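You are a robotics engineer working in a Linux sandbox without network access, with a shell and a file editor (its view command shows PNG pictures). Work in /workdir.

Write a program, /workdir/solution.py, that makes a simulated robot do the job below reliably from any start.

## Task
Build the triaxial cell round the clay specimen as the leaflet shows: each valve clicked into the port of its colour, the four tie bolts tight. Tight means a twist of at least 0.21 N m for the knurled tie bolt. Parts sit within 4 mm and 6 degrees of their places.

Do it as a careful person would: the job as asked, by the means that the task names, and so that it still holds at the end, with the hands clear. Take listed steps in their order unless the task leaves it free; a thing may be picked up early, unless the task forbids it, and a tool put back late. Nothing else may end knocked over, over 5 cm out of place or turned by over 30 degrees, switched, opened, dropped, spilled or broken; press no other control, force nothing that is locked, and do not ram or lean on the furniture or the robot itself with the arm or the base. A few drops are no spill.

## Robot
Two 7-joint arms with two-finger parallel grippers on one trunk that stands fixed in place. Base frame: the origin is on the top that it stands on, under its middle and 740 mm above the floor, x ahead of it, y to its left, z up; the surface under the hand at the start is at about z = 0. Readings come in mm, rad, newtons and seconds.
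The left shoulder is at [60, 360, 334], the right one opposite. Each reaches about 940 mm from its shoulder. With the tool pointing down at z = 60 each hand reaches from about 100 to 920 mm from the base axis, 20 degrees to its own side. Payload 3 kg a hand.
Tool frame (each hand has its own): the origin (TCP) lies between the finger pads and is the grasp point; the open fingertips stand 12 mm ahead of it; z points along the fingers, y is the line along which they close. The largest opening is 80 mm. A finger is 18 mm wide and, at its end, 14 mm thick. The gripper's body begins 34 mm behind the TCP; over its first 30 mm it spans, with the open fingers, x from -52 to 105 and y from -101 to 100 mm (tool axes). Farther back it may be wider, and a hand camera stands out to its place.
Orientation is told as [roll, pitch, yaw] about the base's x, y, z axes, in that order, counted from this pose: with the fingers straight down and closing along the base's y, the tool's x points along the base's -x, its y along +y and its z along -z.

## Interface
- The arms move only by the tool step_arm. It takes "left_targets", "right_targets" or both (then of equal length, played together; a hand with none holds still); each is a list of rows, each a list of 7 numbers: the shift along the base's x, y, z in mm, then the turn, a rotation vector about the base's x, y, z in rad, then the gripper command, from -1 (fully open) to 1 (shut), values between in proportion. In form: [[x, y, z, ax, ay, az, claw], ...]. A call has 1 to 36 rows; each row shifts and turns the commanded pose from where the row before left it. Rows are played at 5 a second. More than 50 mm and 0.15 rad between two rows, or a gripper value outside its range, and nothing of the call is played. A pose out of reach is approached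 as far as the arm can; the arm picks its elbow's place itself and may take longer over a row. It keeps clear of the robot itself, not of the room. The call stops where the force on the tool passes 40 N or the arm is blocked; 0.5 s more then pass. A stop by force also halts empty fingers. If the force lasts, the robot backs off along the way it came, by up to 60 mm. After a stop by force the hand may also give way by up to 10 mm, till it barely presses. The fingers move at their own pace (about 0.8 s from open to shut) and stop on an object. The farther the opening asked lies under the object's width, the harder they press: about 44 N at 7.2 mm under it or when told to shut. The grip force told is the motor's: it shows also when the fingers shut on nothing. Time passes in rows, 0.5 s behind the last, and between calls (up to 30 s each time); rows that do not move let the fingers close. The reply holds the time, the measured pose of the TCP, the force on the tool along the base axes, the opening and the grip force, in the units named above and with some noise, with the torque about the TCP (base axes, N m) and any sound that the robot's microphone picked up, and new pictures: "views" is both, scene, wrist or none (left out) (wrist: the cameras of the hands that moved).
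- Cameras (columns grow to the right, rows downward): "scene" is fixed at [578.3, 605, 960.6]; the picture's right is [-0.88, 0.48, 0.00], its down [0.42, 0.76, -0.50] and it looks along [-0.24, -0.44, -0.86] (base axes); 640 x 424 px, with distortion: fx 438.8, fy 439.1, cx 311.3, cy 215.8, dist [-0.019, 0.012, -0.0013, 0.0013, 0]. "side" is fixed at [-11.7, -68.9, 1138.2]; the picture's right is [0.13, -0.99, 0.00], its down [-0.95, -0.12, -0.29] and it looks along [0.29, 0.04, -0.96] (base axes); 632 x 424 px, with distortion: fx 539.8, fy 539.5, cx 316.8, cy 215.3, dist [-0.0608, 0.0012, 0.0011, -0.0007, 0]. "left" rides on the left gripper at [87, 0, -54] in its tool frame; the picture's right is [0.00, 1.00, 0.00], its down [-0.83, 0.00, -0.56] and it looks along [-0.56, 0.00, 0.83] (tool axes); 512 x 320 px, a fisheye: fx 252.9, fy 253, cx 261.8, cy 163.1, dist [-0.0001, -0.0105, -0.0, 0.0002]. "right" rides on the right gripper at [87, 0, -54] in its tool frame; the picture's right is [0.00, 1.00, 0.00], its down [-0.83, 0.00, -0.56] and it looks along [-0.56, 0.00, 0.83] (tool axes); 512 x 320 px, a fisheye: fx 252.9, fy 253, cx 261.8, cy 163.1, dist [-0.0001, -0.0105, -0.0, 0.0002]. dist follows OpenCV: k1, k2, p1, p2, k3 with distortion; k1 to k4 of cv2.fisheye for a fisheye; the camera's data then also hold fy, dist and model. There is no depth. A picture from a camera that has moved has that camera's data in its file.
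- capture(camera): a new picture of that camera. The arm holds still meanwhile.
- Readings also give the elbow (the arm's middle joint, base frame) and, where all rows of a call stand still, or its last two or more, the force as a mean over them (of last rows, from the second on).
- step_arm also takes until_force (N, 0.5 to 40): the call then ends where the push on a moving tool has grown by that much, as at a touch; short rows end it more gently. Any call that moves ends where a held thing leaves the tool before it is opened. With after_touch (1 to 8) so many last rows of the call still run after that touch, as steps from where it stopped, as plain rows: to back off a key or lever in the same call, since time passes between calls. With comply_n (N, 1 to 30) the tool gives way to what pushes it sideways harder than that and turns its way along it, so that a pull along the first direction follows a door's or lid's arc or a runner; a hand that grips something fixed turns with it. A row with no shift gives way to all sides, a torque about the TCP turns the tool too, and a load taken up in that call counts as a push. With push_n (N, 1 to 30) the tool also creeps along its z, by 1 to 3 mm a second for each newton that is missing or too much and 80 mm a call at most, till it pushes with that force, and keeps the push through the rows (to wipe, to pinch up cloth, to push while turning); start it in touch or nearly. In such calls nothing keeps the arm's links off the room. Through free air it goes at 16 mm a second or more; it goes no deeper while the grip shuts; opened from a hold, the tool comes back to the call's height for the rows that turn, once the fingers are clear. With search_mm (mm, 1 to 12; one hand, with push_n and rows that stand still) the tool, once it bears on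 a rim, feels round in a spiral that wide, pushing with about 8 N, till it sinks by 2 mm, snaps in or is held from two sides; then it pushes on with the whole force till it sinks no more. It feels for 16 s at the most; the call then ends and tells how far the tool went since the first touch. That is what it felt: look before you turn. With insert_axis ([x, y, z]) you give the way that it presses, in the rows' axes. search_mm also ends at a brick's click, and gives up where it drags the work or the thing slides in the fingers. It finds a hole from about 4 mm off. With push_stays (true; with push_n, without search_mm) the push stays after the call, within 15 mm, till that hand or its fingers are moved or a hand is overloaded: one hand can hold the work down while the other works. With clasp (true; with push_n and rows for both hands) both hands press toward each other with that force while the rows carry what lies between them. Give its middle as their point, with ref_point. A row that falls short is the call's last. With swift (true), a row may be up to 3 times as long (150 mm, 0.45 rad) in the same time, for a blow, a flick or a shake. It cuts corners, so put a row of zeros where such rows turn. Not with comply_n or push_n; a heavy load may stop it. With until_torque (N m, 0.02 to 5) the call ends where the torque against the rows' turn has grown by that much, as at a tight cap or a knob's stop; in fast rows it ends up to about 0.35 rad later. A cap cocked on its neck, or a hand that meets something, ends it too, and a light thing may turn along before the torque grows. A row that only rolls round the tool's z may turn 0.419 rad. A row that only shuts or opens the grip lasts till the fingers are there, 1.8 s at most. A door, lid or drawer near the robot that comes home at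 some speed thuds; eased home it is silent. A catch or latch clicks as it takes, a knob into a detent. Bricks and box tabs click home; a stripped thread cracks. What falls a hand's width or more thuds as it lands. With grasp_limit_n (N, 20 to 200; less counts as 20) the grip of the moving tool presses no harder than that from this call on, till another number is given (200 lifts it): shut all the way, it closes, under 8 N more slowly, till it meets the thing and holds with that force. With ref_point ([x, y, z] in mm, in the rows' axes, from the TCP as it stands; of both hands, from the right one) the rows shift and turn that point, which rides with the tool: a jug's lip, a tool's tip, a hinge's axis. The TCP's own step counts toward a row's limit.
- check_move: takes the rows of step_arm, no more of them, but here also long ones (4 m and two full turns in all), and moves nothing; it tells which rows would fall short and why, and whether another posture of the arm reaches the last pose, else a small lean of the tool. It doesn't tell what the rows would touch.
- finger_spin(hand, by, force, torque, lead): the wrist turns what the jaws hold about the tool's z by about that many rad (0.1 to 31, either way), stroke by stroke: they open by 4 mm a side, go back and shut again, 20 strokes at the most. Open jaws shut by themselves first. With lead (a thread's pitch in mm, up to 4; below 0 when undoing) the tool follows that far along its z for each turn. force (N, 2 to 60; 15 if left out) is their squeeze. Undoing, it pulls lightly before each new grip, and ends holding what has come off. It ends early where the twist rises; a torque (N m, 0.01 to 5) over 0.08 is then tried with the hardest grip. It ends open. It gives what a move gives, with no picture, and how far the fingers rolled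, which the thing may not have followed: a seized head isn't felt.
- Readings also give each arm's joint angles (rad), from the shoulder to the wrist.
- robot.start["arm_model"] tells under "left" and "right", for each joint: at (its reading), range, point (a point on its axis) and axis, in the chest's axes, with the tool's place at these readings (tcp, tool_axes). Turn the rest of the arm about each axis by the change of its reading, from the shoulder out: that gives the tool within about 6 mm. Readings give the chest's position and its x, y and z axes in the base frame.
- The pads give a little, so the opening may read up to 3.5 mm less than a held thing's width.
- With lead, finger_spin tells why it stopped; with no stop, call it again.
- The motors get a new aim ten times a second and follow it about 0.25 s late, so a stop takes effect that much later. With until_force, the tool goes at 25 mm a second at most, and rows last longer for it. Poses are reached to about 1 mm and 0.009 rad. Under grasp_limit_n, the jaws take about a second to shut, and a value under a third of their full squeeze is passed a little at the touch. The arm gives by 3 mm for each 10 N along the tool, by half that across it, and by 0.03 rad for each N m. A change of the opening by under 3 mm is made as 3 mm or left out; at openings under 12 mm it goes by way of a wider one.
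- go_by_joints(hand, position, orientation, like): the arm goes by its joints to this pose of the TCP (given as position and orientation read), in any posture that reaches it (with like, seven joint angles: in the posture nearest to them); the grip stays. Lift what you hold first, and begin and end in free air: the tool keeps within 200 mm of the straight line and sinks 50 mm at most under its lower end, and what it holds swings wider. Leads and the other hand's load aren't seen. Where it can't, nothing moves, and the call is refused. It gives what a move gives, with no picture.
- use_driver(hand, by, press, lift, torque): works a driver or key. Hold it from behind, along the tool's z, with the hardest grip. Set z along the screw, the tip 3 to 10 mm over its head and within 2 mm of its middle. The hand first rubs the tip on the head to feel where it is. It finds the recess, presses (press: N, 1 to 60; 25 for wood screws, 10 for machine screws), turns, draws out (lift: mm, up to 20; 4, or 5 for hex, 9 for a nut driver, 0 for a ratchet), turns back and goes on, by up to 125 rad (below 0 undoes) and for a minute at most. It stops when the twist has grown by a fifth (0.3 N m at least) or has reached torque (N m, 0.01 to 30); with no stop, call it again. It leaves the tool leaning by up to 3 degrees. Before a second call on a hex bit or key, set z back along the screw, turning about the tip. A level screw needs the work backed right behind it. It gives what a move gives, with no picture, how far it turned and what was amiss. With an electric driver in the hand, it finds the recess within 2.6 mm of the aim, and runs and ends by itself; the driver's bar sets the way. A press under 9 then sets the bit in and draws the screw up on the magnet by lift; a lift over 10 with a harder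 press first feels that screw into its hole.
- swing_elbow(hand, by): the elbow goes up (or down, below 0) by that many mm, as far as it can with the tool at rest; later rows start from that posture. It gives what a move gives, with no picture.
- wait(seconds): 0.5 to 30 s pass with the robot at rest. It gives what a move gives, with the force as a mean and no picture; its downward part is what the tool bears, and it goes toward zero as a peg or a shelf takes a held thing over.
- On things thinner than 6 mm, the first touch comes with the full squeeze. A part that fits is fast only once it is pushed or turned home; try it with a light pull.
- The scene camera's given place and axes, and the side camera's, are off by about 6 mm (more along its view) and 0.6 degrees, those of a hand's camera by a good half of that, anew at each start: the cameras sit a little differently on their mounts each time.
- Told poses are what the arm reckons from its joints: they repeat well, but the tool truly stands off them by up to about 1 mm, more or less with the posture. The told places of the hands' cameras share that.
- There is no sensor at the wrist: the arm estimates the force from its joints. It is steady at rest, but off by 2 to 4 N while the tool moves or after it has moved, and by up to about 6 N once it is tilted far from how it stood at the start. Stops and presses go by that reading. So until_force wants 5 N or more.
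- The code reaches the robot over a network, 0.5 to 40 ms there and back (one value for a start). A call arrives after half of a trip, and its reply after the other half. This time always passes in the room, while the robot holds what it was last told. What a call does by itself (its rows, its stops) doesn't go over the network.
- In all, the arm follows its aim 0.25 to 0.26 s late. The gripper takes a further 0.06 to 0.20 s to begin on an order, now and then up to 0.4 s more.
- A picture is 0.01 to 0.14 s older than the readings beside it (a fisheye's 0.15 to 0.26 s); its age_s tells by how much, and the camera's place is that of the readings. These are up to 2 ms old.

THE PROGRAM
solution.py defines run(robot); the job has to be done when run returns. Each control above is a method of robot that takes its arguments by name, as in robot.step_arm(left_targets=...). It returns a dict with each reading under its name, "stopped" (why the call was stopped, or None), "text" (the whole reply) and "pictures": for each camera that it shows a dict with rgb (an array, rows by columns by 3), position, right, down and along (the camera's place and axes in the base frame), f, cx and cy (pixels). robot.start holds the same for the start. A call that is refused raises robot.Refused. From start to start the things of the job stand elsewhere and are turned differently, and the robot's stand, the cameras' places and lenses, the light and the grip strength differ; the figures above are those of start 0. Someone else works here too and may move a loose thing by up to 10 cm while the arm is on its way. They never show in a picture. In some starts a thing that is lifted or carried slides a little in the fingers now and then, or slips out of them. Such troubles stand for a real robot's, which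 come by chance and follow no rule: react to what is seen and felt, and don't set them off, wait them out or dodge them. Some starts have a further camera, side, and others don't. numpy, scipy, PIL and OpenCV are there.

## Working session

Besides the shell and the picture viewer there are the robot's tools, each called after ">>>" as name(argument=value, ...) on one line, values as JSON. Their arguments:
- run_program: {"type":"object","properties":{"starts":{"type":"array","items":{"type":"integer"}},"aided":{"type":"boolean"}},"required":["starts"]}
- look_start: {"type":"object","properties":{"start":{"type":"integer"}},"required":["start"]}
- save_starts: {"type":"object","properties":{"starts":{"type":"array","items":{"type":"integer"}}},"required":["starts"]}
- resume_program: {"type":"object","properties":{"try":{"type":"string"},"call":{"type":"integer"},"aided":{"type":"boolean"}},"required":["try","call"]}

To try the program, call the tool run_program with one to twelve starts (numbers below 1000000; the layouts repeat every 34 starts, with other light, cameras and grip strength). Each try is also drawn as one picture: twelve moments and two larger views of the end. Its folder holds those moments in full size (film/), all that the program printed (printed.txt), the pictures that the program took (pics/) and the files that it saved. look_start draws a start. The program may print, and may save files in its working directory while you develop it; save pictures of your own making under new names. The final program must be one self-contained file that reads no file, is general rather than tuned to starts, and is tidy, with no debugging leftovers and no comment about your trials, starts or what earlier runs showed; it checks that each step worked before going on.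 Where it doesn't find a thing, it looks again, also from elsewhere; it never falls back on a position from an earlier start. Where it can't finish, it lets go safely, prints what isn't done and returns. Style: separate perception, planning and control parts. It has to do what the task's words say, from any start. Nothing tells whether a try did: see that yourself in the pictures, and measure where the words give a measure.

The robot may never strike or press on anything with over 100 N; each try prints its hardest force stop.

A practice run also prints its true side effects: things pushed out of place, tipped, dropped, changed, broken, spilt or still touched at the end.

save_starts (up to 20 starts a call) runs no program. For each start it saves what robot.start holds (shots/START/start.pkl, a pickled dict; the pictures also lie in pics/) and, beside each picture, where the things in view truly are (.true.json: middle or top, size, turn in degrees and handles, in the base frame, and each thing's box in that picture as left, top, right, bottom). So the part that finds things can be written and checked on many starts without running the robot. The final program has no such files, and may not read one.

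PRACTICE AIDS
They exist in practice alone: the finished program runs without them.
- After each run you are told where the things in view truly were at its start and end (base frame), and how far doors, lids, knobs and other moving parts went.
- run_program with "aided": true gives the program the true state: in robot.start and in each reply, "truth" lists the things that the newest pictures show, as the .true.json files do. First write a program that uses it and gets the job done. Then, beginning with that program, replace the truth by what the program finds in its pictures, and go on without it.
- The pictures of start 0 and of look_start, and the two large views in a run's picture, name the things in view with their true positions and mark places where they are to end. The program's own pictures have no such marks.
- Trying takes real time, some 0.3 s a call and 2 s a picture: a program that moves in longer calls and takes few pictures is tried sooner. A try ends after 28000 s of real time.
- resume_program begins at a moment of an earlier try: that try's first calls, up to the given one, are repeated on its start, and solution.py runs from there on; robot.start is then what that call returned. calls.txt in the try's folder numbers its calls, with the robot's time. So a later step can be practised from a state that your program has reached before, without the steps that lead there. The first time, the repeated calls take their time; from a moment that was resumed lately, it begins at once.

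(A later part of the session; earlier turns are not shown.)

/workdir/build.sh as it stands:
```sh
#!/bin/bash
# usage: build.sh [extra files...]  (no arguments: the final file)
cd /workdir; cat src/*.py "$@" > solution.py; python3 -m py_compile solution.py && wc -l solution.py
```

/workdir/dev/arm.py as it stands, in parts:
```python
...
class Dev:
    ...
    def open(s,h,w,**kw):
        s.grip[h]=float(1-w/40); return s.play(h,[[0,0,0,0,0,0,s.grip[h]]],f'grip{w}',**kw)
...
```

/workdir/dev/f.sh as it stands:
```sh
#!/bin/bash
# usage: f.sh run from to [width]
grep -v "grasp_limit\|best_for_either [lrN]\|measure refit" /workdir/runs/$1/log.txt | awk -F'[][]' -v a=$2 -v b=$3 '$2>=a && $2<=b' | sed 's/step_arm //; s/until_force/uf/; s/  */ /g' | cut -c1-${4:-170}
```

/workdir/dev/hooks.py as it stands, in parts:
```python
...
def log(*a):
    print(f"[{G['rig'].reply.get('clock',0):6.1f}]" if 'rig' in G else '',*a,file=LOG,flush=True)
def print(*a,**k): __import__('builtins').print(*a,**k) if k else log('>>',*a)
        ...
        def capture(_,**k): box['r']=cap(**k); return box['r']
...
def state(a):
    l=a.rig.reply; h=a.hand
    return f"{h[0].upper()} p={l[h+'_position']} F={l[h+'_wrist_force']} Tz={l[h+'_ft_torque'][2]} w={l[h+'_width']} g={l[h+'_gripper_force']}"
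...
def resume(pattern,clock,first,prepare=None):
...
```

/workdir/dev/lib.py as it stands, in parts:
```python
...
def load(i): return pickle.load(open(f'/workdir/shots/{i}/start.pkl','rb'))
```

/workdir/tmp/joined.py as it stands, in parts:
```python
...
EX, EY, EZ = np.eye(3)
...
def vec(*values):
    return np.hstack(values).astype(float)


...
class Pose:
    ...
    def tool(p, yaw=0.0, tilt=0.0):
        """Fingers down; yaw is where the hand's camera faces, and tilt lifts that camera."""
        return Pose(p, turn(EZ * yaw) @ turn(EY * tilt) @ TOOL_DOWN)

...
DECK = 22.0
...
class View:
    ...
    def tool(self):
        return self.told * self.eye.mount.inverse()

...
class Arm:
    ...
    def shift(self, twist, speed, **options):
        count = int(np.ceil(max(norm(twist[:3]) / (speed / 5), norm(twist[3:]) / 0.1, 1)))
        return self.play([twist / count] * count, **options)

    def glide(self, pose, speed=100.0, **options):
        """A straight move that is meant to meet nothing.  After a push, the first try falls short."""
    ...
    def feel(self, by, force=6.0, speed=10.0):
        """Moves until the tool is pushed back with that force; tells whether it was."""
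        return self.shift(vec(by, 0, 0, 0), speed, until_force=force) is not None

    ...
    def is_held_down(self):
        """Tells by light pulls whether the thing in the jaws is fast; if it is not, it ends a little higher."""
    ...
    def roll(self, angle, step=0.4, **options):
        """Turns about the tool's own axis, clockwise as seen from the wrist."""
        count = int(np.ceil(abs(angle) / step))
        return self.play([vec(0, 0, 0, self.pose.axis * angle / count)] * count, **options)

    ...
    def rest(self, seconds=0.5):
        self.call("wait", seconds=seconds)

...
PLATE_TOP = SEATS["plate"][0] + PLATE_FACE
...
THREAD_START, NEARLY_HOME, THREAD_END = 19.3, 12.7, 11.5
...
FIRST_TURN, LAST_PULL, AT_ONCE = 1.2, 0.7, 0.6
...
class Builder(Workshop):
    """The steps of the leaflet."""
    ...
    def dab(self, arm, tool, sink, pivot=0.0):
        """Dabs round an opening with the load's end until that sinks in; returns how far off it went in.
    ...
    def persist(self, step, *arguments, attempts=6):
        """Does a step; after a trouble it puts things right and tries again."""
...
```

```bash
cd /workdir; cat > dev/t_stack.py <<'E'
import pickle,sys,glob,numpy as np
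np.set_printoptions(precision=1,suppress=True)
d=glob.glob('/workdir/runs/'+sys.argv[1])[0]
S=pickle.load(open(d+'/shots.pkl','rb'))
last=None
for i,s in enumerate(S):
    T=s['truth'] or []
    b=[t for t in T if t['name']=='cell base']
    if not b: continue
    b=b[0]; y=np.radians(b['yaw']); ax=np.array(b['centre'][:2])+24*np.array([-np.sin(y),np.cos(y)])
    row=[]
    for t in T:
        if t['name'] in('porous stone','clay specimen','specimen top cap','clear chamber','top plate','loading piston') and np.hypot(*(t['centre'][:2]-ax))<12:
            row.append(f"{t['name'].split()[-1][:4]} {t['centre'][:2]-ax} z{t['centre'][2]:.1f} t{t['tilt']}")
    if row: print(i,s['state']['clock'],b['centre'][:2],b['yaw'],' | '.join(row))
E
python3 dev/t_stack.py 038_start7 | cut -c1-220 | awk 'NR%2==1' | tail -32; cat src/c_parts.py
```

```text
74 719.4 [408.0, 158.0] -77.0 ston [0.6 0.6] z47.0 t0
76 743.3 [408.0, 158.0] -77.0 ston [0.6 0.6] z47.0 t0
78 756.3 [408.0, 158.0] -77.0 ston [0.6 0.6] z47.0 t0
80 784.9 [408.0, 158.0] -77.0 ston [0.6 0.6] z47.0 t0 | spec [0.6 0.6] z125.0 t180
82 794.9 [408.0, 158.0] -77.0 ston [0.6 0.6] z47.0 t0 | spec [1.6 0.6] z88.0 t180
84 824.7 [408.0, 158.0] -77.0 ston [0.6 0.6] z47.0 t0 | ston [-0.4 -0.4] z165.0 t0 | spec [1.6 0.6] z88.0 t180
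86 837.3 [408.0, 158.0] -77.0 ston [0.6 0.6] z47.0 t0 | ston [-0.4  1.6] z130.0 t0 | spec [1.6 0.6] z88.0 t180
88 857.5 [408.0, 158.0] -77.0 ston [0.6 0.6] z47.0 t0 | ston [-0.4  1.6] z130.0 t0 | spec [1.6 0.6] z88.0 t180 | cap [-0.4  1.6] z179.0 t0
90 867.7 [408.0, 158.0] -77.0 ston [0.6 0.6] z47.0 t0 | ston [-1.4  1.6] z130.0 t0 | spec [1.6 0.6] z88.0 t180 | cap [-0.4  1.6] z143.0 t0
92 883.5 [408.0, 158.0] -77.0 ston [0.6 0.6] z47.0 t0 | ston [-1.4  1.6] z130.0 t0 | spec [1.6 0.6] z88.0 t180 | cap [-0.4  1.6] z143.0 t0 | cham [ 0.6 -0.4] z259.0 t0
94 903.0 [408.0, 158.0] -77.0 ston [0.6 0.6] z47.0 t0 | ston [-1.4  1.6] z130.0 t0 | spec [1.6 0.6] z88.0 t180 | cap [-0.4  1.6] z143.0 t0 | cham [-0.4  0.6] z97.0 t0
96 919.1 [408.0, 158.0] -77.0 ston [0.6 0.6] z47.0 t0 | ston [-1.4  1.6] z130.0 t0 | spec [1.6 0.6] z88.0 t180 | cap [-0.4  1.6] z143.0 t0 | cham [-0.4  0.6] z97.0 t0 | plat [-0.4  0.6] z225.0 t0
98 929.9 [408.0, 158.0] -77.0 ston [0.6 0.6] z47.0 t0 | ston [-1.4  1.6] z130.0 t0 | spec [1.6 0.6] z88.0 t180 | cap [-0.4  1.6] z143.0 t0 | cham [-0.4  0.6] z97.0 t0 | plat [-1.4  0.6] z184.0 t0
100 948.9 [408.0, 158.0] -77.0 ston [0.6 0.6] z47.0 t0 | ston [-1.4  1.6] z130.0 t0 | spec [1.6 0.6] z88.0 t180 | cap [-0.4  1.6] z143.0 t0 | cham [-0.4  0.6] z97.0 t0 | plat [-1.4  0.6] z184.0 t0
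102 994.9 [408.0, 159.0] -77.0 ston [-0.4 -0.4] z47.0 t0 | ston [-2.4  1.6] z130.0 t0 | spec [1.6 2.6] z88.0 t180 | cap [-0.4  3.6] z143.0 t0 | cham [-0.4  0.6] z97.0 t0 | plat [-0.4  0.6] z184.0 t0
104 1009.5 [408.0, 159.0] -77.0 ston [-0.4 -0.4] z47.0 t0 | ston [-2.4  1.6] z130.0 t0 | spec [1.6 2.6] z88.0 t180 | cap [-0.4  3.6] z143.0 t0 | cham [-0.4  0.6] z97.0 t0 | plat [-0.4  0.6] z184.0 t0
106 1061.7 [409.0, 160.0] -77.0 ston [-0.4 -0.4] z47.0 t0 | ston [-2.4  2.6] z130.0 t0 | spec [1.6 3.6] z88.0 t180 | cap [-1.4  4.6] z143.0 t0 | cham [-0.4  0.6] z97.0 t0 | plat [-0.4 -0.4] z184.0 t0
108 1122.6 [408.0, 159.0] -77.0 ston [ 0.6 -0.4] z47.0 t0 | ston [-1.4  2.6] z130.0 t0 | spec [1.6 3.6] z88.0 t180 | cap [-0.4  4.6] z143.0 t0 | cham [0.6 0.6] z97.0 t0 | plat [-0.4 -0.4] z184.0 t0
110 1160.3 [408.0, 159.0] -77.0 ston [ 0.6 -0.4] z47.0 t0 | ston [-1.4  2.6] z130.0 t0 | spec [1.6 3.6] z88.0 t180 | cap [-0.4  4.6] z143.0 t0 | cham [-0.4  0.6] z97.0 t0 | plat [-0.4 -0.4] z184.0 t0
112 1179.2 [408.0, 159.0] -77.0 ston [ 0.6 -0.4] z47.0 t0 | ston [-1.4  2.6] z130.0 t0 | spec [1.6 3.6] z88.0 t180 | cap [-0.4  4.6] z143.0 t0 | cham [-0.4  0.6] z97.0 t0 | plat [-0.4 -0.4] z184.0 t0
114 1307.9 [408.0, 159.0] -77.0 ston [-0.4  0.6] z47.0 t0 | ston [-2.4  2.6] z130.0 t0 | spec [1.6 3.6] z88.0 t180 | cap [-1.4  4.6] z143.0 t0 | cham [-0.4  0.6] z97.0 t0 | plat [-0.4 -0.4] z184.0 t0
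116 1479.0 [408.0, 159.0] -77.0 ston [-0.4  0.6] z47.0 t0 | ston [-2.4  2.6] z130.0 t0 | spec [1.6 3.6] z88.0 t180 | cap [-1.4  4.6] z143.0 t0 | cham [-0.4  0.6] z97.0 t0 | plat [ 0.6 -0.4] z184.0 t0
118 1612.5 [407.0, 160.0] -77.0 ston [-0.4 -0.4] z47.0 t0 | ston [-2.4  2.6] z130.0 t0 | spec [1.6 3.6] z88.0 t180 | cap [-0.4  4.6] z143.0 t0 | cham [-0.4  0.6] z97.0 t0 | plat [-0.4  0.6] z184.0 t0
120 1711.4 [407.0, 160.0] -78.0 ston [-0.5  0. ] z47.0 t0 | ston [-2.5  3. ] z130.0 t0 | spec [1.5 4. ] z88.0 t180 | cap [-0.5  5. ] z143.0 t0 | cham [-0.5  0. ] z97.0 t0 | plat [-0.5 -1. ] z184.0 t0
122 1782.0 [406.0, 160.0] -78.0 ston [0.5 1. ] z47.0 t0 | ston [-1.5  3. ] z130.0 t0 | spec [2.5 4. ] z88.0 t180 | cap [-0.5  5. ] z143.0 t0 | cham [0.5 0. ] z97.0 t0 | plat [0.5 0. ] z184.0 t0
124 1824.2 [406.0, 160.0] -78.0 ston [0.5 0. ] z47.0 t0 | ston [-1.5  3. ] z130.0 t0 | spec [1.5 4. ] z88.0 t180 | cap [-0.5  5. ] z143.0 t0 | cham [-0.5  0. ] z97.0 t0 | plat [ 0.5 -1. ] z184.0 t0
126 1865.1 [406.0, 160.0] -78.0 ston [0.5 0. ] z47.0 t0 | ston [-1.5  3. ] z130.0 t0 | spec [1.5 4. ] z88.0 t180 | cap [-0.5  5. ] z143.0 t0 | cham [-0.5  0. ] z97.0 t0 | plat [0.5 0. ] z184.0 t0 | pist [ 0.5 -2. ] z305.
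128 1901.1 [406.0, 160.0] -78.0 ston [-0.5  1. ] z47.0 t0 | ston [-1.5  4. ] z130.0 t0 | spec [1.5 5. ] z88.0 t180 | cap [-0.5  6. ] z143.0 t0 | cham [-0.5  0. ] z97.0 t0 | plat [0.5 0. ] z184.0 t0 | pist [ 0.5 -1. ] z30
130 1935.6 [406.0, 160.0] -78.0 ston [-0.5  1. ] z47.0 t0 | ston [-2.5  4. ] z130.0 t0 | spec [1.5 5. ] z88.0 t180 | cap [-0.5  6. ] z143.0 t0 | cham [-0.5  0. ] z97.0 t0 | plat [0.5 0. ] z184.0 t0 | pist [ 0.5 -1. ] z30
132 1970.8 [406.0, 160.0] -78.0 ston [-0.5  1. ] z47.0 t0 | ston [-2.5  5. ] z130.0 t0 | spec [1.5 5. ] z88.0 t180 | cap [-1.5  6. ] z143.0 t0 | cham [-0.5  0. ] z97.0 t0 | plat [0.5 0. ] z184.0 t0 | pist [ 1.5 -1. ] z30
134 2005.5 [406.0, 160.0] -78.0 ston [-0.5  1. ] z47.0 t0 | ston [-2.5  6. ] z130.0 t0 | spec [1.5 6. ] z88.0 t180 | cap [-1.5  7. ] z143.0 t0 | cham [-0.5  0. ] z97.0 t0 | plat [0.5 0. ] z184.0 t0 | pist [ 0.5 -1. ] z30
136 2041.6 [406.0, 160.0] -78.0 ston [-0.5  1. ] z47.0 t0 | ston [-2.5  6. ] z130.0 t0 | spec [1.5 6. ] z88.0 t180 | cap [-1.5  7. ] z143.0 t0 | cham [-0.5  0. ] z97.0 t0 | plat [0.5 0. ] z184.0 t0 | pist [ 0.5 -1. ] z30
# ============================================================================
# The parts.  Each has its origin in the middle of its underside and z upward.
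# ============================================================================

COLOURS = ("red", "blue", "green", "yellow")
VALVES = [f"valve {colour}" for colour in COLOURS]
BOLTS = [f"bolt {number}" for number in (1, 2, 3, 4)]
DECK = 22.0
SPIGOT_TOP = 33.0
PEDESTAL_TOP = 44.0
PORTS = np.array([[x, -92.0, DECK] for x in (-57, -19, 19, 57)])
BOLT_HOLES = np.array([[x, y, 0.0] for x, y in ((-44, -44), (44, 44), (44, -44), (-44, 44))])
PLATE_FACE = 18.0
RACK_HOLES = np.array([[x, 0.0, 0.0] for x in (-100, -50, 0, 50, 100)])
LEAFLET_FACE = Pose(R=turn(-EY * 0.96))

# Round parts as (radius, bottom, top) sections.
TURNED = {
    "valve": [(4, 0, 12), (8, 12, 32), (10, 32, 47)],
    "ring": [(46.5, 0, 5)],
    "stone": [(19, 0, 6.4)],
    "specimen": [(19, 0, 76)],
    "cap": [(19, 0, 21)],
    "chamber": [(46, 0, 140)],
    "bolt": [(4, 0, 167), (14, 167, 191)],
    "piston": [(6, 0, 115)],
    "anvil": [(13, 0, 22)],
}
# The short ones, with the radius of the hole in one of their faces, and whether that is the upper face.
STUBBY = {"cap": (8.85, True), "anvil": (7.0, False)}
SHAPES = {kind: [Solid.cylinder(*s) for s in sections] for kind, sections in TURNED.items()}
SHAPES.update({
    "base": [Solid.block((-75, 75), (-112, 64), (0, DECK)), Solid.cylinder(39, 0, SPIGOT_TOP),
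             Solid.cylinder(19, 0, PEDESTAL_TOP)],
    "plate": [Solid.block((-57, 57), (-57, 57), (0, PLATE_FACE)), Solid.cylinder(16, 0, 46)],
    "tray": [Solid.block((-125, 125), (-50, 50), (0, 8))],
    "valve stand": [Solid.block((-90, 90), (-22, 22), (0, 22))],
    "bolt rack": [Solid.block((-125, 125), (-30, 30), (0, 50))],
    "unseen": [Solid.block((150, 900), (-800, 800), (0, 270))],
    "leaflet": [Solid.block((0, 310), (-212, 212), (-250, 0)).at(LEAFLET_FACE)],
})


def kind_of(name):
    """'valve red' is a valve and 'stone 2' a stone."""
    return name if name in SHAPES else name.split()[0]


def opaque(name):
    """The solids of a part that hide what is behind them."""
    return [] if name in ("ring", "chamber") else SHAPES[kind_of(name)]


def solids_of(things, without=()):
    return [s.at(pose) for name, pose in things.items() if name not in without for s in SHAPES[kind_of(name)]]
```

```bash
cd /workdir; for r in 035 036 037 038; do for d in runs/${r}_start*; do grep -h "gauge" $d/log.txt | awk '{for(i=1;i<=NF;i++) if($i=="gauge") printf "%s ", $(i+1)}'; echo " $d"; done; done; grep -h "passed its limit" runs/03[5-8]*/log.txt | grep -v '>>' | cut -c1-200
```

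```text
0.3 -0.1 -5.5 0.3  runs/035_start18
1.2 0.2 0.7 -3.1 0.3 0.0 0.4 -0.1 0.7  runs/036_start21
0.7 -0.1 0.6 0.2 0.6 0.0 0.4 0.2 0.8  runs/036_start22
0.4 0.5 0.2 -0.1 0.1 0.1 -0.0 -0.0 0.1  runs/036_start23
0.8 -0.0 0.6 -0.3 1.8 0.1 1.0 -0.4  runs/036_start24
0.7 -0.2 0.5 -3.4 0.5 -0.0 0.6 -0.4 0.8  runs/036_start26
0.5 0.3 0.9 -0.2 0.6 -0.1 0.6 -0.1 0.4  runs/036_start27
0.3 -2.6 0.6 -0.4 0.5 0.0 -2.5 -0.2 0.2 -0.2 0.5 -0.7 0.8  runs/036_start29
 runs/036_start30
 runs/037_start21
 runs/037_start22
 runs/037_start23
 runs/037_start27
1.4 -0.4 1.5 -0.3 0.6 -0.1 0.6 -0.1 1.3  runs/038_start0
0.4 -0.3 0.6 -0.8 0.7 -0.1 0.3 -0.2 -0.3  runs/038_start12
1.0 -0.2 0.5 -0.2 1.2 -0.1 0.5 -1.0 -0.6  runs/038_start24
-0.3 -0.7 0.2 -3.4 -0.8 -0.1 -0.3 0.5 0.5  runs/038_start25
 runs/038_start4
0.8 0.2 0.6 -3.2 3.7 -0.0 0.4 0.2 0.4 0.0 0.4 0.0 -0.2 -0.4 0.2 -0.3  runs/038_start7
[1039.6]     step_arm {'until_force': 6.0} L p=[395.4, 172.7, 204.3] F=[-3.8, 3.5, -2.0] Tz=0.2 w=27.0 g=34.4 @ 6 (left hand): the force on the tool passed its limit at 40 N (the readings are from aft
[1188.4]     step_arm {} L p=[397.0, 7.1, 201.8] F=[1.3, -4.7, -11.9] Tz=0.19 w=26.9 g=44.1 @ 1 (left hand): the force on the tool passed its limit at 45 N (the readings are from after the stop); the 
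[ 911.1]     step_arm {'until_force': 6.0} L p=[255.9, -0.3, 204.7] F=[-0.5, 0.6, -3.0] Tz=0.14 w=28.1 g=43.0 head pan, tilt: [-0.148, 1.1] | | @ 6 (left hand): the force on the tool passed its limit 
[1059.7]     step_arm {'until_force': 7} L p=[204.7, 85.1, 205.4] F=[1.4, 0.2, -1.6] Tz=-0.05 w=27.7 g=42.4 @ 7 (left hand): the force on the tool passed its limit at 40 N (the readings are from after
[1483.6]     step_arm {'grasp_limit_n': 200} R p=[193.9, 172.4, 197.4] F=[0.1, 2.7, -3.1] Tz=-0.17 w=26.7 g=41.9 @ 1 (right hand): the force on the tool passed its limit at 40 N (the readings are from
[ 994.6]     step_arm {'until_force': 7} R p=[333.9, -89.1, 204.4] F=[1.5, 0.0, -0.1] Tz=0.02 w=27.7 g=41.5 @ 8 (right hand): the force on the tool passed its limit at 40 N (the readings are from afte
[1047.3]     step_arm {} R p=[485.0, 133.6, 206.8] F=[2.3, -1.1, 1.8] Tz=0.11 w=27.5 g=43.8 @ 1 (right hand): the force on the tool passed its limit at 71 N (the readings are from after the stop); the
```

```bash
cd /workdir; dev/f.sh 038_start7 945 992 200; echo; dev/f.sh 038_start24 1050 1085 200; echo; dev/f.sh 038_start25 988 1015 200
```

```text
[ 948.9] held bolt 1 #100 q0.80 n116 moved [ 0.02 0.03 0.09 -0.01 -0. 0. ] err [121.9 445.6 213.4] tilt 0.1/0 before err [121.9 445.6 213.5] tilt 0.1/0
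[ 948.9] around plate #100 q0.80 n226 moved [0.2 1.3 0. ] err [0.3 1.7 0. ] tilt 0.0/0 yaw -0.2
[ 951.7] held bolt 1 #101 q0.77 n116 moved [ 0.02 -0.03 0.08 0.02 -0. -0. ] err [120.7 447.8 186.8] tilt 0.6/0 before err [120.7 447.8 186.9] tilt 0.6/0
[ 951.7] around plate #101 q0.81 n230 moved [ 0.2 -0.1 0. ] err [0.5 1.5 0. ] tilt 0.0/0 yaw -0.2
[ 955.5] {'uf': 7} L p=[387.4, 193.3, 363.4] F=[-1.0, -0.2, -0.4] Tz=0.11 w=27.1 g=44.3 @ 11 (left hand): touch
[ 955.5] lower short 0.3 end off [ 0.7 -0.9 0.3] end [387.9 192. 179.3]
[ 956.2] gauge 0.8 held [ 1.61 0.01 184.91]
[ 960.1] {'uf': 6.0} L p=[377.3, 200.3, 354.0] F=[0.3, -0.7, -2.5] Tz=0.0 w=27.1 g=44.2 
[ 960.1] lower short -0.4 end off [-0.4 0. -0.4] end [377.5 198.7 169.1]
[ 960.1] dab in at [-0.37 0.03 -0. ]
[ 962.6] {'uf': 10} L p=[377.2, 199.7, 307.6] F=[-2.0, -2.1, -3.0] Tz=0.15 w=27.1 g=44.3 
[ 962.6] lower short 0.3 end off [-0.5 -0.3 0.3] end [377.6 198.2 122.7]
[ 965.1] {'uf': 10} L p=[377.5, 199.9, 259.5] F=[1.2, -1.3, -1.6] Tz=0.07 w=27.1 g=44.3 
[ 965.1] lower short -1.3 end off [-0.6 0.8 -1.3] end [377.7 199.1 74.6]
[ 967.7] {'uf': 10} L p=[376.8, 199.3, 215.1] F=[-0.9, -1.5, -2.1] Tz=-0.02 w=27.1 g=44.1 
[ 967.7] lower short 0.9 end off [-1.8 0.8 0.9] end [376.9 198.9 30.2]
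[ 970.5] {'uf': 7} L p=[377.1, 199.2, 206.6] F=[-1.1, -0.8, -0.7] Tz=0.01 w=27.1 g=44.6 @ 8 (left hand): touch
[ 970.5] lower short -0.3 end off [ 1.1 -0.3 -0.3] end [382.3 195.2 21.8]
[ 971.2] gauge 0.2 held [ 1.81 0.01 185.12]
[ 975.9] {'uf': 6.0} L p=[378.3, 197.7, 204.1] F=[0.4, -3.8, -4.8] Tz=0.01 w=26.7 g=44.0 @ 5 (left hand): touch
[ 975.9] lower short 0.9 end off [ 0.5 -2.3 0.9] end [379.2 195.7 19. ]
[ 975.9] dab in at [ 0.47 -2.29 0.02]
[ 979.0] {'uf': 6.0} L p=[378.2, 197.9, 203.9] F=[1.1, -5.2, -4.6] Tz=0.02 w=26.7 g=45.0 @ 2 (left hand): touch
[ 979.0] is_held_down True
[ 981.6] == insert_bolt bolt 2

[1052.2] {'uf': 10} L p=[205.8, 85.8, 307.9] F=[0.3, 0.9, -0.9] Tz=-0.05 w=27.7 g=42.0 
[1052.2] lower short 0.6 end off [ 0.4 -0.2 0.6] end [205.2 85.1 123. ]
[1054.7] {'uf': 10} L p=[204.2, 86.3, 260.8] F=[1.0, 1.3, -0.6] Tz=-0.05 w=27.7 g=41.2 
[1054.7] lower short 0.0 end off [-1.3 0.2 0. ] end [203.6 85.6 75.9]
[1057.2] {'uf': 10} L p=[205.2, 85.4, 214.1] F=[0.3, 1.1, -1.4] Tz=0.06 w=27.7 g=42.3 
[1057.2] lower short -0.1 end off [-0.4 -0.7 -0.1] end [204.6 84.7 29.2]
[1059.7] {'uf': 7} L p=[204.7, 85.1, 205.4] F=[1.4, 0.2, -1.6] Tz=-0.05 w=27.7 g=42.4 @ 7 (left hand): the force on the tool passed its limit at 40 N (the readings are from after the stop); the comman
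[1059.7] lower short -1.5 end off [ 0.4 0.9 -1.5] end [206.3 89.7 20.6]
[1060.5] gauge -1.0 held [ -0. 0.09 183.91]
[1065.1] {'uf': 6.0} L p=[204.8, 85.8, 202.2] F=[-3.6, 3.2, -2.1] Tz=-0.05 w=27.7 g=42.2 @ 5 (left hand): touch
[1065.1] lower short 0.2 end off [-0.6 1.1 0.2] end [204.4 86.6 18.3]
[1065.1] dab in at [-0.58 1.12 -0. ]
[1067.9] {'uf': 6.0} L p=[204.1, 85.3, 201.8] F=[2.5, -0.3, -4.6] Tz=0.04 w=27.7 g=41.9 @ 1 (left hand): touch
[1067.9] is_held_down True
[1070.5] == run_down bolt 1
[1077.1] around plate #94 q0.76 n242 moved [-1. -0.2 0. ] err [-1. -0.2 0. ] tilt 0.0/0 yaw -0.5
[1079.7] {'uf': 9} L p=[290.5, 97.3, 203.4] F=[0.1, 0.5, 0.5] Tz=-0.02 w=37.7 g=0.1 

[ 989.4] {'uf': 10} R p=[332.9, -89.1, 258.6] F=[1.1, -0.5, 1.2] Tz=0.11 w=28.0 g=41.7 
[ 989.4] lower short -0.9 end off [-0. 0.2 -0.9] end [334.4 -89.6 75. ]
[ 991.9] {'uf': 10} R p=[333.5, -89.6, 213.2] F=[1.9, 0.3, 1.2] Tz=0.12 w=28.0 g=41.4 
[ 991.9] lower short 0.3 end off [ 0.3 -0.2 0.3] end [335. -90.1 29.6]
[ 994.6] {'uf': 7} R p=[333.9, -89.1, 204.4] F=[1.5, 0.0, -0.1] Tz=0.02 w=27.7 g=41.5 @ 8 (right hand): the force on the tool passed its limit at 40 N (the readings are from after the stop); the comma
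[ 994.6] lower short -1.2 end off [ 0.6 0.7 -1.2] end [336.2 -85.9 20.8]
[ 995.3] gauge -0.7 held [ -0.64 0.41 182.91]
[ 998.5] {'uf': 6.0} R p=[334.9, -89.1, 203.9] F=[3.2, 0.0, 1.0] Tz=0.03 w=27.5 g=42.1 @ 6 (right hand): touch
[ 998.5] lower short 2.9 end off [2.4 2. 2.9] end [337.2 -88. 21. ]
[1003.6] {'uf': 6.0} R p=[333.1, -89.0, 201.1] F=[1.8, 2.5, -6.1] Tz=-0.03 w=27.4 g=42.2 @ 5 (right hand): touch
[1003.6] lower short 0.1 end off [-1.2 0.3 0.1] end [333.6 -89.6 18.2]
[1003.6] dab in at [-1.16 0.29 -0.01]
[1006.3] {'uf': 6.0} R p=[332.5, -89.4, 200.3] F=[-6.6, -0.3, 3.2] Tz=0.14 w=27.4 g=41.6 @ 1 (right hand): touch
[1006.3] is_held_down True
[1008.9] == insert_bolt bolt 2
```

```bash
cd /workdir; cat > dev/t_stack2.py <<'E'
import pickle,sys,glob,re,numpy as np
for d in sorted(sum([glob.glob('/workdir/runs/'+p) for p in sys.argv[1:]],[])):
    try: S=pickle.load(open(d+'/shots.pkl','rb'))
    except Exception: continue
    marks=[(float(m[1]),m[2]) for m in re.finditer(r'\[ *([\d.]+)\] == (.*)',open(d+'/log.txt').read())]
    out=[];last=None
    for i,s in enumerate(S):
        T=s['truth'] or []
        b=[t for t in T if t['name']=='cell base']; c=[t for t in T if t['name']=='specimen top cap' and 140<t['centre'][2]<146]
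        if not b or not c: continue
        b=b[0]; y=np.radians(b['yaw']); ax=np.array(b['centre'][:2])+24*np.array([-np.sin(y),np.cos(y)])
        o=c[0]['centre'][:2]-ax
        if last is None or np.hypot(*(o-last))>1.45:
            m=[x for t,x in marks if t<=s['state']['clock']][-1:] 
            out.append(f"{s['state']['clock']:.0f}({m[0] if m else ''}) [{o[0]:.1f},{o[1]:.1f}]"); last=o
        fin=o
    if out: print(d[14:],' '.join(out),f'END [{fin[0]:.1f},{fin[1]:.1f}] = {np.hypot(*fin):.1f}')
E
python3 dev/t_stack2.py '03[0-8]_*' '02[5-9]_*'
```

```text
025_start28 929(run_down bolt 1) [-1.3,1.1] 1897(draw_tight bolt 4) [-1.5,-0.9] END [-1.5,0.1] = 1.5
031_start14 747(stack chamber) [-0.8,-0.1] 1545(seek bolt 3) [2.9,-20.8] END [2.9,-20.8] = 21.0
031_start15 769(stack chamber) [0.8,0.7] END [0.6,-0.4] = 0.7
031_start16 683(stack chamber) [-0.8,1.0] END [-0.7,0.1] = 0.7
031_start17 715(stack chamber) [-1.0,-0.2] END [-1.0,0.8] = 1.3
031_start18 805(stack chamber) [1.0,1.7] END [0.0,1.7] = 1.7
031_start19 794(stack chamber) [1.0,1.2] END [1.0,0.6] = 1.2
031_start20 812(stack chamber) [-1.0,0.8] 1799(draw_tight bolt 3) [-1.9,2.1] END [-0.9,1.5] = 1.7
031_start9 948(stack chamber) [0.2,-0.9] END [0.1,-0.5] = 0.5
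032_start18 1050(recover) [0.0,0.7] END [0.0,0.7] = 0.7
033_start18 1064(seek bolt 3) [0.0,0.7] END [0.0,0.7] = 0.7
035_start18 1150(seek bolt 3) [0.0,1.7] END [0.0,1.7] = 1.7
036_start21 688(stack chamber) [1.0,1.0] END [2.0,1.6] = 2.5
036_start22 756(stack chamber) [1.2,0.4] END [2.3,-0.2] = 2.3
036_start23 799(stack chamber) [-1.0,-0.3] END [-1.0,1.0] = 1.4
036_start24 734(stack chamber) [-1.2,0.9] 870(insert_bolt bolt 2) [0.8,-2.1] END [0.8,-1.7] = 1.8
036_start26 1011(stack chamber) [0.4,1.4] 1252(insert_bolt bolt 4) [1.8,0.6] 1895(draw_tight bolt 2) [0.2,0.7] END [0.2,-0.3] = 0.4
036_start27 716(stack chamber) [0.1,1.1] END [0.2,0.9] = 0.9
036_start29 678(stack chamber) [-0.8,-0.2] END [-1.2,-1.3] = 1.8
038_start0 1044(stack chamber) [2.0,-0.2] END [3.0,0.4] = 3.0
038_start12 986(stack chamber) [0.0,-0.6] END [0.0,-0.7] = 0.7
038_start24 741(stack chamber) [-1.2,-0.1] END [-1.1,-0.5] = 1.2
038_start25 807(stack chamber) [2.0,0.3] END [2.1,-0.5] = 2.2
038_start4 878(stack chamber) [1.2,0.9] END [1.2,0.9] = 1.5
038_start7 868(stack chamber) [-0.4,1.6] 995(insert_bolt bolt 2) [-0.4,3.6] 1559(draw_tight bolt 1) [-1.4,5.6] END [-1.5,7.0] = 7.2
```

```bash
cd /workdir; dev/f.sh 036_start24 795 872 170 | grep -v "held bolt\|around"; echo; dev/f.sh 038_start25 1050 1125 170 | grep -v "held bolt\|around" | tail -32
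```

```text
[ 796.2] held plate #82 q0.83 n236 moved [0.1 0.02 0. 0.09 0.14 0.07] err [ 0.1 -0.2 0.3] tilt 0.1/0 yaw 0.3 before err [ 0. -0.2 0.3] tilt 0.3/0 yaw 0.4
[ 797.4] {'uf': 8} L p=[243.2, 136.5, 204.8] F=[0.7, 0.4, -5.1] Tz=0.01 w=31.6 g=41.5 
[ 797.4] lower short 0.2 end off [-0.5 -0.6 0.2] end [242.8 135.8 170.7]
[ 800.1] {'uf': 6} L p=[243.2, 137.3, 199.3] F=[0.0, 0.9, -5.7] Tz=-0.04 w=31.6 g=42.4 
[ 800.1] lower short 0.7 end off [-0.5 0.2 0.7] end [242.8 136.6 165.2]
[ 803.6] {'uf': 6.0} L p=[244.1, 136.9, 195.5] F=[-0.1, 1.1, -0.5] Tz=-0.05 w=31.6 g=42.0 
[ 803.6] lower short 0.4 end off [ 0.3 -0.1 0.4] end [243.5 136.3 161.4]
[ 807.0] inspect plate ok
[ 807.0] == insert_bolt bolt 1
[ 807.0] best_for_either ('bolt 1', 'left cost 0.9 own 0.0')
[ 807.0] best_for_either ('bolt 1', 'left cost 0.9 own 0.0')
[ 817.8] {'uf': 9} L p=[363.6, -252.9, 189.4] F=[0.1, -0.5, 0.5] Tz=-0.01 w=43.6 g=0.0 
[ 832.5] {'uf': 7} L p=[285.4, 103.8, 362.6] F=[0.9, 0.6, 2.2] Tz=0.08 w=27.7 g=42.4 @ 12 (left hand): touch
[ 832.5] lower short 0.3 end off [-0.1 0.1 0.3] end [283.7 104.2 179.3]
[ 833.2] gauge 0.8 held [ -0.1 -0.85 184.11]
[ 837.1] {'uf': 6.0} L p=[294.3, 97.3, 353.0] F=[1.1, 1.0, -1.2] Tz=0.03 w=27.7 g=42.0 
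[ 837.1] lower short -0.6 end off [ 0.1 1.3 -0.6] end [292.5 98.7 168.9]
[ 837.1] dab in at [ 0.13 1.3 -0. ]
[ 839.6] {'uf': 10} L p=[293.0, 97.2, 307.1] F=[0.7, 0.3, -0.7] Tz=0.07 w=27.7 g=41.8 
[ 839.6] lower short 0.6 end off [-1.2 -0.2 0.6] end [290.5 98.4 123. ]
[ 842.1] {'uf': 10} L p=[293.0, 98.2, 259.9] F=[0.0, 0.8, -0.6] Tz=0.02 w=27.7 g=41.8 
[ 842.1] lower short -0.1 end off [-0.7 0.3 -0.1] end [290.6 99. 75.8]
[ 844.6] {'uf': 10} L p=[292.9, 97.9, 214.4] F=[0.6, 0.9, -0.2] Tz=0.07 w=27.7 g=42.0 
[ 844.6] lower short 1.0 end off [-0.5 0.1 1. ] end [290.4 99.1 30.3]
[ 847.2] {'uf': 7} L p=[292.5, 98.9, 205.6] F=[0.1, 1.6, 0.9] Tz=0.06 w=27.7 g=41.7 @ 7 (left hand): touch
[ 847.2] lower short -0.5 end off [-0.3 0.3 -0.5] end [291.5 95.9 21.5]
[ 847.9] gauge -0.0 held [ -0.47 -0.85 184.11]
[ 851.0] {'uf': 6.0} L p=[292.4, 99.0, 203.1] F=[4.7, -1.9, -5.4] Tz=0.01 w=27.9 g=41.7 @ 5 (left hand): touch
[ 851.0] lower short 0.9 end off [0.5 0.6 0.9] end [291.4 99.6 19. ]
[ 851.0] dab in at [ 0.52 0.63 -0. ]
[ 855.1] {'uf': 6.0} L p=[292.3, 98.7, 202.9] F=[1.3, 0.9, -2.3] Tz=0.04 w=27.9 g=41.9 @ 3 (left hand): touch
[ 855.1] is_held_down True
[ 857.4] == insert_bolt bolt 2
[ 857.4] best_for_either ('bolt 2', 'right cost 0.4 own 0.0')
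[ 857.4] best_for_either ('bolt 2', 'right cost 0.4 own 0.0')

[1055.9] lower short 3.4 end off [ 0.3 -0.1 3.4] end [ 418.4 -183.9 21.9]
[1058.9] {'uf': 6.0} R p=[416.1, -182.3, 202.9] F=[1.3, 0.3, 1.5] Tz=0.09 w=27.0 g=42.2 @ 5 (right hand): touch
[1058.9] lower short 3.4 end off [0.2 0.9 3.4] end [ 416.5 -183.7 21.9]
[1062.4] {'uf': 6.0} R p=[416.0, -183.0, 202.7] F=[1.4, 0.7, 2.0] Tz=0.12 w=27.0 g=42.9 @ 4 (right hand): touch
[1062.4] lower short 3.2 end off [-0.3 -1.2 3.2] end [ 417.1 -183.3 21.7]
[1065.9] {'uf': 6.0} R p=[415.9, -182.7, 203.0] F=[1.6, 0.8, 2.7] Tz=-0.03 w=27.0 g=41.8 @ 4 (right hand): touch
[1065.9] lower short 3.5 end off [-0.2 1.2 3.5] end [ 415.1 -181.5 22. ]
[1070.7] {'uf': 6.0} R p=[416.4, -182.4, 205.6] F=[1.5, 0.8, 2.5] Tz=0.13 w=27.0 g=41.9 @ 3 (right hand): touch
[1070.7] lower short 6.0 end off [-0.7 -0.7 6. ] end [ 416.3 -185.7 24.6]
[1075.8] {'uf': 6.0} R p=[415.5, -182.8, 203.0] F=[0.7, -1.3, 3.6] Tz=0.17 w=27.0 g=41.8 @ 4 (right hand): touch
[1075.8] lower short 0.8 end off [ 0. -0.1 0.8] end [ 417. -183.6 22. ]
[1075.8] dab in at [ 0.03 -0.08 0. ]
[1078.9] {'uf': 6.0} R p=[415.8, -182.6, 202.6] F=[2.2, 0.2, -2.0] Tz=-0.02 w=27.0 g=42.2 @ 3 (right hand): touch
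[1078.9] is_held_down True
[1081.1] == insert_bolt bolt 3
[1088.2] reach_for bolt 3 grasps right cost 0.4 own 0.0 park -0.5 able ['left', 'right']
[1092.8] {'uf': 9} R p=[413.0, -561.2, 189.9] F=[2.0, -0.8, 2.7] Tz=0.14 w=42.0 g=0.1 
[1107.5] {'uf': 7} R p=[335.4, -171.5, 361.7] F=[2.0, -0.1, 2.6] Tz=0.14 w=28.0 g=41.6 @ 13 (right hand): touch
[1107.5] lower short -1.3 end off [ 1.1 -0.4 -1.3] end [ 336.8 -173.1 177.7]
[1108.2] gauge -0.8 held [ -0.45 0.21 183.21]
[1112.8] {'uf': 6.0} R p=[325.4, -178.9, 353.1] F=[1.2, 0.1, 0.9] Tz=0.31 w=28.0 g=41.9 
[1112.8] lower short 0.4 end off [-0.4 0.5 0.4] end [ 327.2 -179.6 169.9]
[1112.8] dab in at [-0.42 0.51 -0. ]
[1115.3] {'uf': 10} R p=[326.2, -179.5, 305.8] F=[1.6, 0.7, 0.6] Tz=0.07 w=28.0 g=41.7 
[1115.3] lower short 0.2 end off [-0. 0. 0.2] end [ 327.8 -180.3 122.6]
[1117.8] {'uf': 10} R p=[326.5, -179.4, 259.1] F=[1.2, 0.6, 0.6] Tz=-0.05 w=28.0 g=42.3 
[1117.8] lower short 0.0 end off [0.1 0.4 0. ] end [ 328.1 -180.2 75.9]
[1120.4] {'uf': 10} R p=[327.9, -179.3, 212.2] F=[1.6, 0.9, 0.9] Tz=0.12 w=28.0 g=41.9 
[1120.4] lower short -0.3 end off [ 1. 1. -0.3] end [ 329.3 -179.8 29. ]
[1123.2] {'uf': 7} R p=[327.5, -179.5, 204.6] F=[0.2, -0.2, 1.7] Tz=0.19 w=28.0 g=41.7 @ 8 (right hand): touch
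[1123.2] lower short -0.6 end off [ 1.5 -0.2 -0.6] end [ 332.2 -178.5 21.5]
[1123.9] gauge -0.1 held [ -0.97 0.21 183.11]
```

```bash
cd /workdir; grep -n "== insert_bolt bolt 1" runs/038_start7/log.txt; grep -n " 92[0-9]\.[0-9]\| 93[0-2]\.[0-9]" runs/038_start7/calls.txt | cut -c1-120; cat tmp/r.py; dev/f.sh 036_start27 1780 1900 200 | grep -A14 "== fit_piston" | tail -12
```

```text
248:[ 929.9] == insert_bolt bolt 1
670:670 920.9 s step_arm
671:671 921.6 s step_arm
672:672 922.6 s wait
673:673 922.6 s capture
674:674 923.8 s step_arm
675:675 925.1 s step_arm
676:676 926.4 s step_arm
677:677 927.8 s step_arm
678:678 928.9 s step_arm
679:679 929.9 s wait
680:680 929.9 s capture
def B(arm,tag):
    p=arm.pose.p
    t=min([t for t in arm.rig.reply.get('truth') or [] if t['name'].startswith('knur')],key=lambda t:norm(np.array(t['centre'])-p+[0,0,90]),default=None)
    log('EXP',tag,state(arm),'end',arm.pose(arm.held.p)[2].round(1),t and (t['centre'],t['yaw'],t['tilt']))
_roll=Arm.roll
def _roll2(arm,angle,*a,**k):
    if angle!=FIRST_TURN: return _roll(arm,angle,*a,**k)
    B(arm,'pressed'); z=arm.pose.p[2]; start=arm.pose
    for ang in(0.8,1.2,1.6,2.0,2.6):
        _roll(arm,ang); B(arm,f'rolled {ang}')
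        if arm.is_held_down(): B(arm,'held'); return
        B(arm,'pulled'); _roll(arm,-ang); arm.settle(start.shifted(3*EZ),0.5); arm.feel(-5*EZ); B(arm,'felt'); arm.shift(vec(0,0,-1,0,0,0),10); B(arm,'pressed')
Arm.roll=_roll2
def _go(j):
    for n in('bolt 1','bolt 2'): j.fitted.remove(n); j.things.pop(n)
    for n in('bolt 4','bolt 3'): j.persist(j.insert_bolt,n,attempts=4)
resume('031_start18',1043.6,_go)
```

```bash
cd /workdir; cat > tmp/r.py <<'E'
def B(arm,tag):
    T=arm.robot.capture(camera='side' if G.get('side') else 'scene').get('truth') or []
    if not any(t['name']=='specimen top cap' for t in T): T=arm.robot.capture(camera=arm.hand).get('truth') or []
    log('EXP',tag,state(arm),' | '.join(f"{t['name'].split()[-1][:4]} {t['centre']} {t['yaw']}" for t in T if t['name'] in('specimen top cap','cell base','clay specimen')))
def catch_thread(self,arm,tool):
    end, up, pivot = tool(arm.held.p), tool.R @ arm.held.axis, PLATE_TOP - 5 - DECK
    B(arm,'before')
    self.dab(arm, tool, DECK - THREAD_START - 0.3, pivot); B(arm,'dabbed')
    arm.shift(vec(-up, 0, 0, 0), 10); B(arm,'pushed')
    arm.roll(FIRST_TURN, 0.3); B(arm,'rolled')
    z=arm.pose
    for k in range(3):
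        arm.shift(vec(0,0,1,0,0,0),5); arm.rest(); B(arm,'up 1')
    arm.shift(vec(0,0,-3,0,0,0),5); arm.rest(); B(arm,'back')
    for k in range(3):
        arm.feel(8*EZ,5,3); B(arm,'gentle'); arm.glide(z,10)
    for k in range(4):
        arm.is_held_down(); B(arm,'pulled'); arm.glide(z,10)
Builder.catch_thread=catch_thread
def _go(j):
    for n in('bolt 1','bolt 2'): j.persist(j.insert_bolt,n,attempts=1)
resume('038_start7',929.9,_go)
E
./build.sh dev/hooks.py tmp/x.py tmp/r.py
```

```text
2866 solution.py
```

>>> resume_program(try="038_start7", call=680, aided=true)

```text
start 7: the program ran to its end; ended at 1004 s after 75 calls; force stops 0; side effects: wj bolt2 is still touched; picture: runs/039_start7/film.png
truly, at the start (base frame, mm): cell base middle [408.0, 158.0, 22.0], turned -77.0 degrees; porous stone middle [282.0, 405.0, 20.0], turned -81.0 degrees; porous stone middle [294.0, 335.0, 20.0], turned -81.0 degrees; clay specimen middle [179.0, 351.0, 38.0], turned 8.0 degrees; specimen top cap middle [431.0, 555.0, 11.0], turned 160.0 degrees; seal ring middle [267.0, 498.0, 20.0], turned -81.0 degrees; clear chamber middle [455.0, 367.0, 70.0], turned -156.0 degrees; top plate middle [410.0, -50.0, 23.0], turned -99.0 degrees; loading piston middle [207.0, -235.0, 64.0], turned -105.0 degrees; piston anvil middle [418.0, -164.0, 11.0], turned 86.0 degrees; red valve middle [210.0, 253.0, 9.0], turned 139.0 degrees; blue valve middle [264.0, 193.0, 9.0], turned 130.0 degrees; green valve middle [481.0, -278.0, 9.0], turned -117.0 degrees; yellow valve middle [531.0, -101.0, 9.0], turned -61.0 degrees; knurled tie bolt middle [256.0, -248.0, 102.0], turned -105.0 degrees; knurled tie bolt middle [304.0, -260.0, 102.0], turned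 -105.0 degrees
truly, at the end (base frame, mm): cell base middle [407.0, 159.0, 22.0], turned -77.0 degrees; porous stone middle [432.0, 164.0, 47.0], turned 40.0 degrees; porous stone middle [430.0, 165.0, 130.0], turned -126.0 degrees; clay specimen middle [433.0, 165.0, 88.0], turned 177.0 degrees; specimen top cap middle [405.0, 603.0, 11.0], turned 162.0 degrees; seal ring middle [431.0, 165.0, 25.0], turned 100.0 degrees; clear chamber middle [430.0, 164.0, 97.0], turned 157.0 degrees; top plate middle [431.0, 163.0, 184.0], turned -77.0 degrees; loading piston middle [207.0, -235.0, 64.0], turned -105.0 degrees; piston anvil middle [418.0, -164.0, 11.0], turned 86.0 degrees; red valve middle [328.0, 200.0, 35.0], turned -147.0 degrees; blue valve middle [337.0, 162.0, 35.0], turned -105.0 degrees; green valve middle [345.0, 126.0, 36.0], turned -60.0 degrees; yellow valve middle [354.0, 88.0, 35.0], turned 168.0 degrees; knurled tie bolt middle [256.0, -248.0, 102.0], turned -105.0 degrees; knurled tie bolt middle [304.0, -260.0, 102.0], turned -105.0 degrees
```

```bash
cd /workdir; grep -E "EXP|Error|>>|Trouble" runs/039_start7/log.txt | cut -c1-220; tail -5 runs/039_start7/log.txt | cut -c1-200
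```

```text
[ 967.1] EXP before L p=[378.9, 198.7, 214.0] F=[-0.7, -1.8, -3.0] Tz=-0.03 w=27.1 g=44.1 base [408.0, 158.0, 22.0] -77.0 | spec [434.0, 165.0, 88.0] 176.0 | cap [405.0, 603.0, 11.0] 162.0
[ 969.6] EXP dabbed L p=[379.3, 198.9, 203.4] F=[1.5, -1.6, -5.2] Tz=0.02 w=27.1 g=44.0 base [408.0, 158.0, 22.0] -77.0 | spec [433.0, 165.0, 88.0] 176.0 | cap [405.0, 603.0, 11.0] 162.0
[ 970.4] EXP pushed L p=[379.1, 198.7, 204.5] F=[1.9, 0.4, -1.5] Tz=-0.11 w=27.1 g=43.7 base [408.0, 158.0, 22.0] -77.0 | spec [433.0, 165.0, 88.0] 176.0 | cap [405.0, 603.0, 11.0] 162.0
[ 971.7] EXP rolled L p=[380.0, 197.2, 205.0] F=[4.1, -6.4, -2.5] Tz=-0.07 w=27.1 g=44.3 base [408.0, 158.0, 22.0] -77.0 | spec [433.0, 165.0, 88.0] 176.0 | cap [405.0, 603.0, 11.0] 162.0
[ 973.4] EXP up 1 L p=[380.0, 197.2, 205.2] F=[3.8, -5.7, -2.1] Tz=-0.08 w=27.1 g=44.0 base [408.0, 158.0, 22.0] -77.0 | spec [433.0, 165.0, 88.0] 176.0 | cap [405.0, 603.0, 11.0] 162.0
[ 975.1] EXP up 1 L p=[378.3, 198.3, 206.1] F=[-1.3, -3.8, -1.9] Tz=-0.06 w=26.7 g=43.6 base [407.0, 159.0, 22.0] -77.0 | spec [433.0, 166.0, 88.0] 176.0 | cap [405.0, 603.0, 11.0] 162.0
[ 976.8] EXP up 1 L p=[378.7, 198.6, 207.2] F=[-0.6, 0.8, -2.0] Tz=-0.1 w=26.7 g=44.0 base [407.0, 159.0, 22.0] -77.0 | spec [433.0, 166.0, 88.0] 176.0 | cap [405.0, 603.0, 11.0] 162.0
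[ 979.0] EXP back L p=[378.4, 198.3, 204.3] F=[-2.1, -2.8, -3.1] Tz=-0.11 w=26.7 g=43.9 base [407.0, 159.0, 22.0] -77.0 | spec [433.0, 166.0, 88.0] 176.0 | cap [405.0, 603.0, 11.0] 162.0
[ 980.5] EXP gentle L p=[378.7, 198.5, 204.4] F=[-1.2, -0.7, -2.5] Tz=-0.14 w=26.7 g=44.4 base [407.0, 159.0, 22.0] -77.0 | spec [433.0, 166.0, 88.0] 176.0 | cap [405.0, 603.0, 11.0] 162.0
[ 984.6] EXP gentle L p=[379.9, 197.7, 213.3] F=[-1.6, -0.6, -3.2] Tz=-0.25 w=26.7 g=43.7 base [407.0, 159.0, 22.0] -77.0 | spec [433.0, 166.0, 88.0] 176.0 | cap [405.0, 603.0, 11.0] 162.0
[ 989.4] EXP gentle L p=[380.2, 197.0, 213.4] F=[-0.6, 0.0, -2.1] Tz=-0.27 w=26.7 g=44.5 base [407.0, 159.0, 22.0] -77.0 | spec [433.0, 165.0, 88.0] 177.0 | cap [405.0, 603.0, 11.0] 162.0
[ 992.0] EXP pulled L p=[379.8, 197.3, 204.7] F=[-0.1, -2.3, -2.6] Tz=-0.07 w=26.7 g=44.2 base [407.0, 159.0, 22.0] -77.0 | spec [433.0, 165.0, 88.0] 177.0 | cap [405.0, 603.0, 11.0] 162.0
[ 994.4] EXP pulled L p=[379.8, 196.5, 215.2] F=[-1.0, -0.6, -2.2] Tz=-0.22 w=26.7 g=44.1 base [407.0, 159.0, 22.0] -77.0 | spec [433.0, 165.0, 88.0] 177.0 | cap [405.0, 603.0, 11.0] 162.0
[ 996.8] EXP pulled L p=[379.7, 197.3, 204.4] F=[-2.5, -1.4, -4.5] Tz=0.01 w=26.7 g=44.4 base [407.0, 159.0, 22.0] -77.0 | spec [433.0, 165.0, 88.0] 177.0 | cap [405.0, 603.0, 11.0] 162.0
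[ 998.6] EXP pulled L p=[380.1, 197.3, 204.5] F=[-1.9, -0.5, -4.0] Tz=-0.01 w=26.7 g=44.1 base [407.0, 159.0, 22.0] -77.0 | spec [433.0, 165.0, 88.0] 177.0 | cap [405.0, 603.0, 11.0] 162.0
[1003.9] >> Trouble: the bolt 1 has not caught its thread.
    raise Trouble(f"the {name} has not caught its thread")
<run_path>.Trouble: the bolt 1 has not caught its thread
  File "solution.py", line 2528, in insert_bolt
    raise Trouble(f"the {name} has not caught its thread")
<run_path>.Trouble: the bolt 1 has not caught its thread

[1003.9] real 114 cpu 4
```

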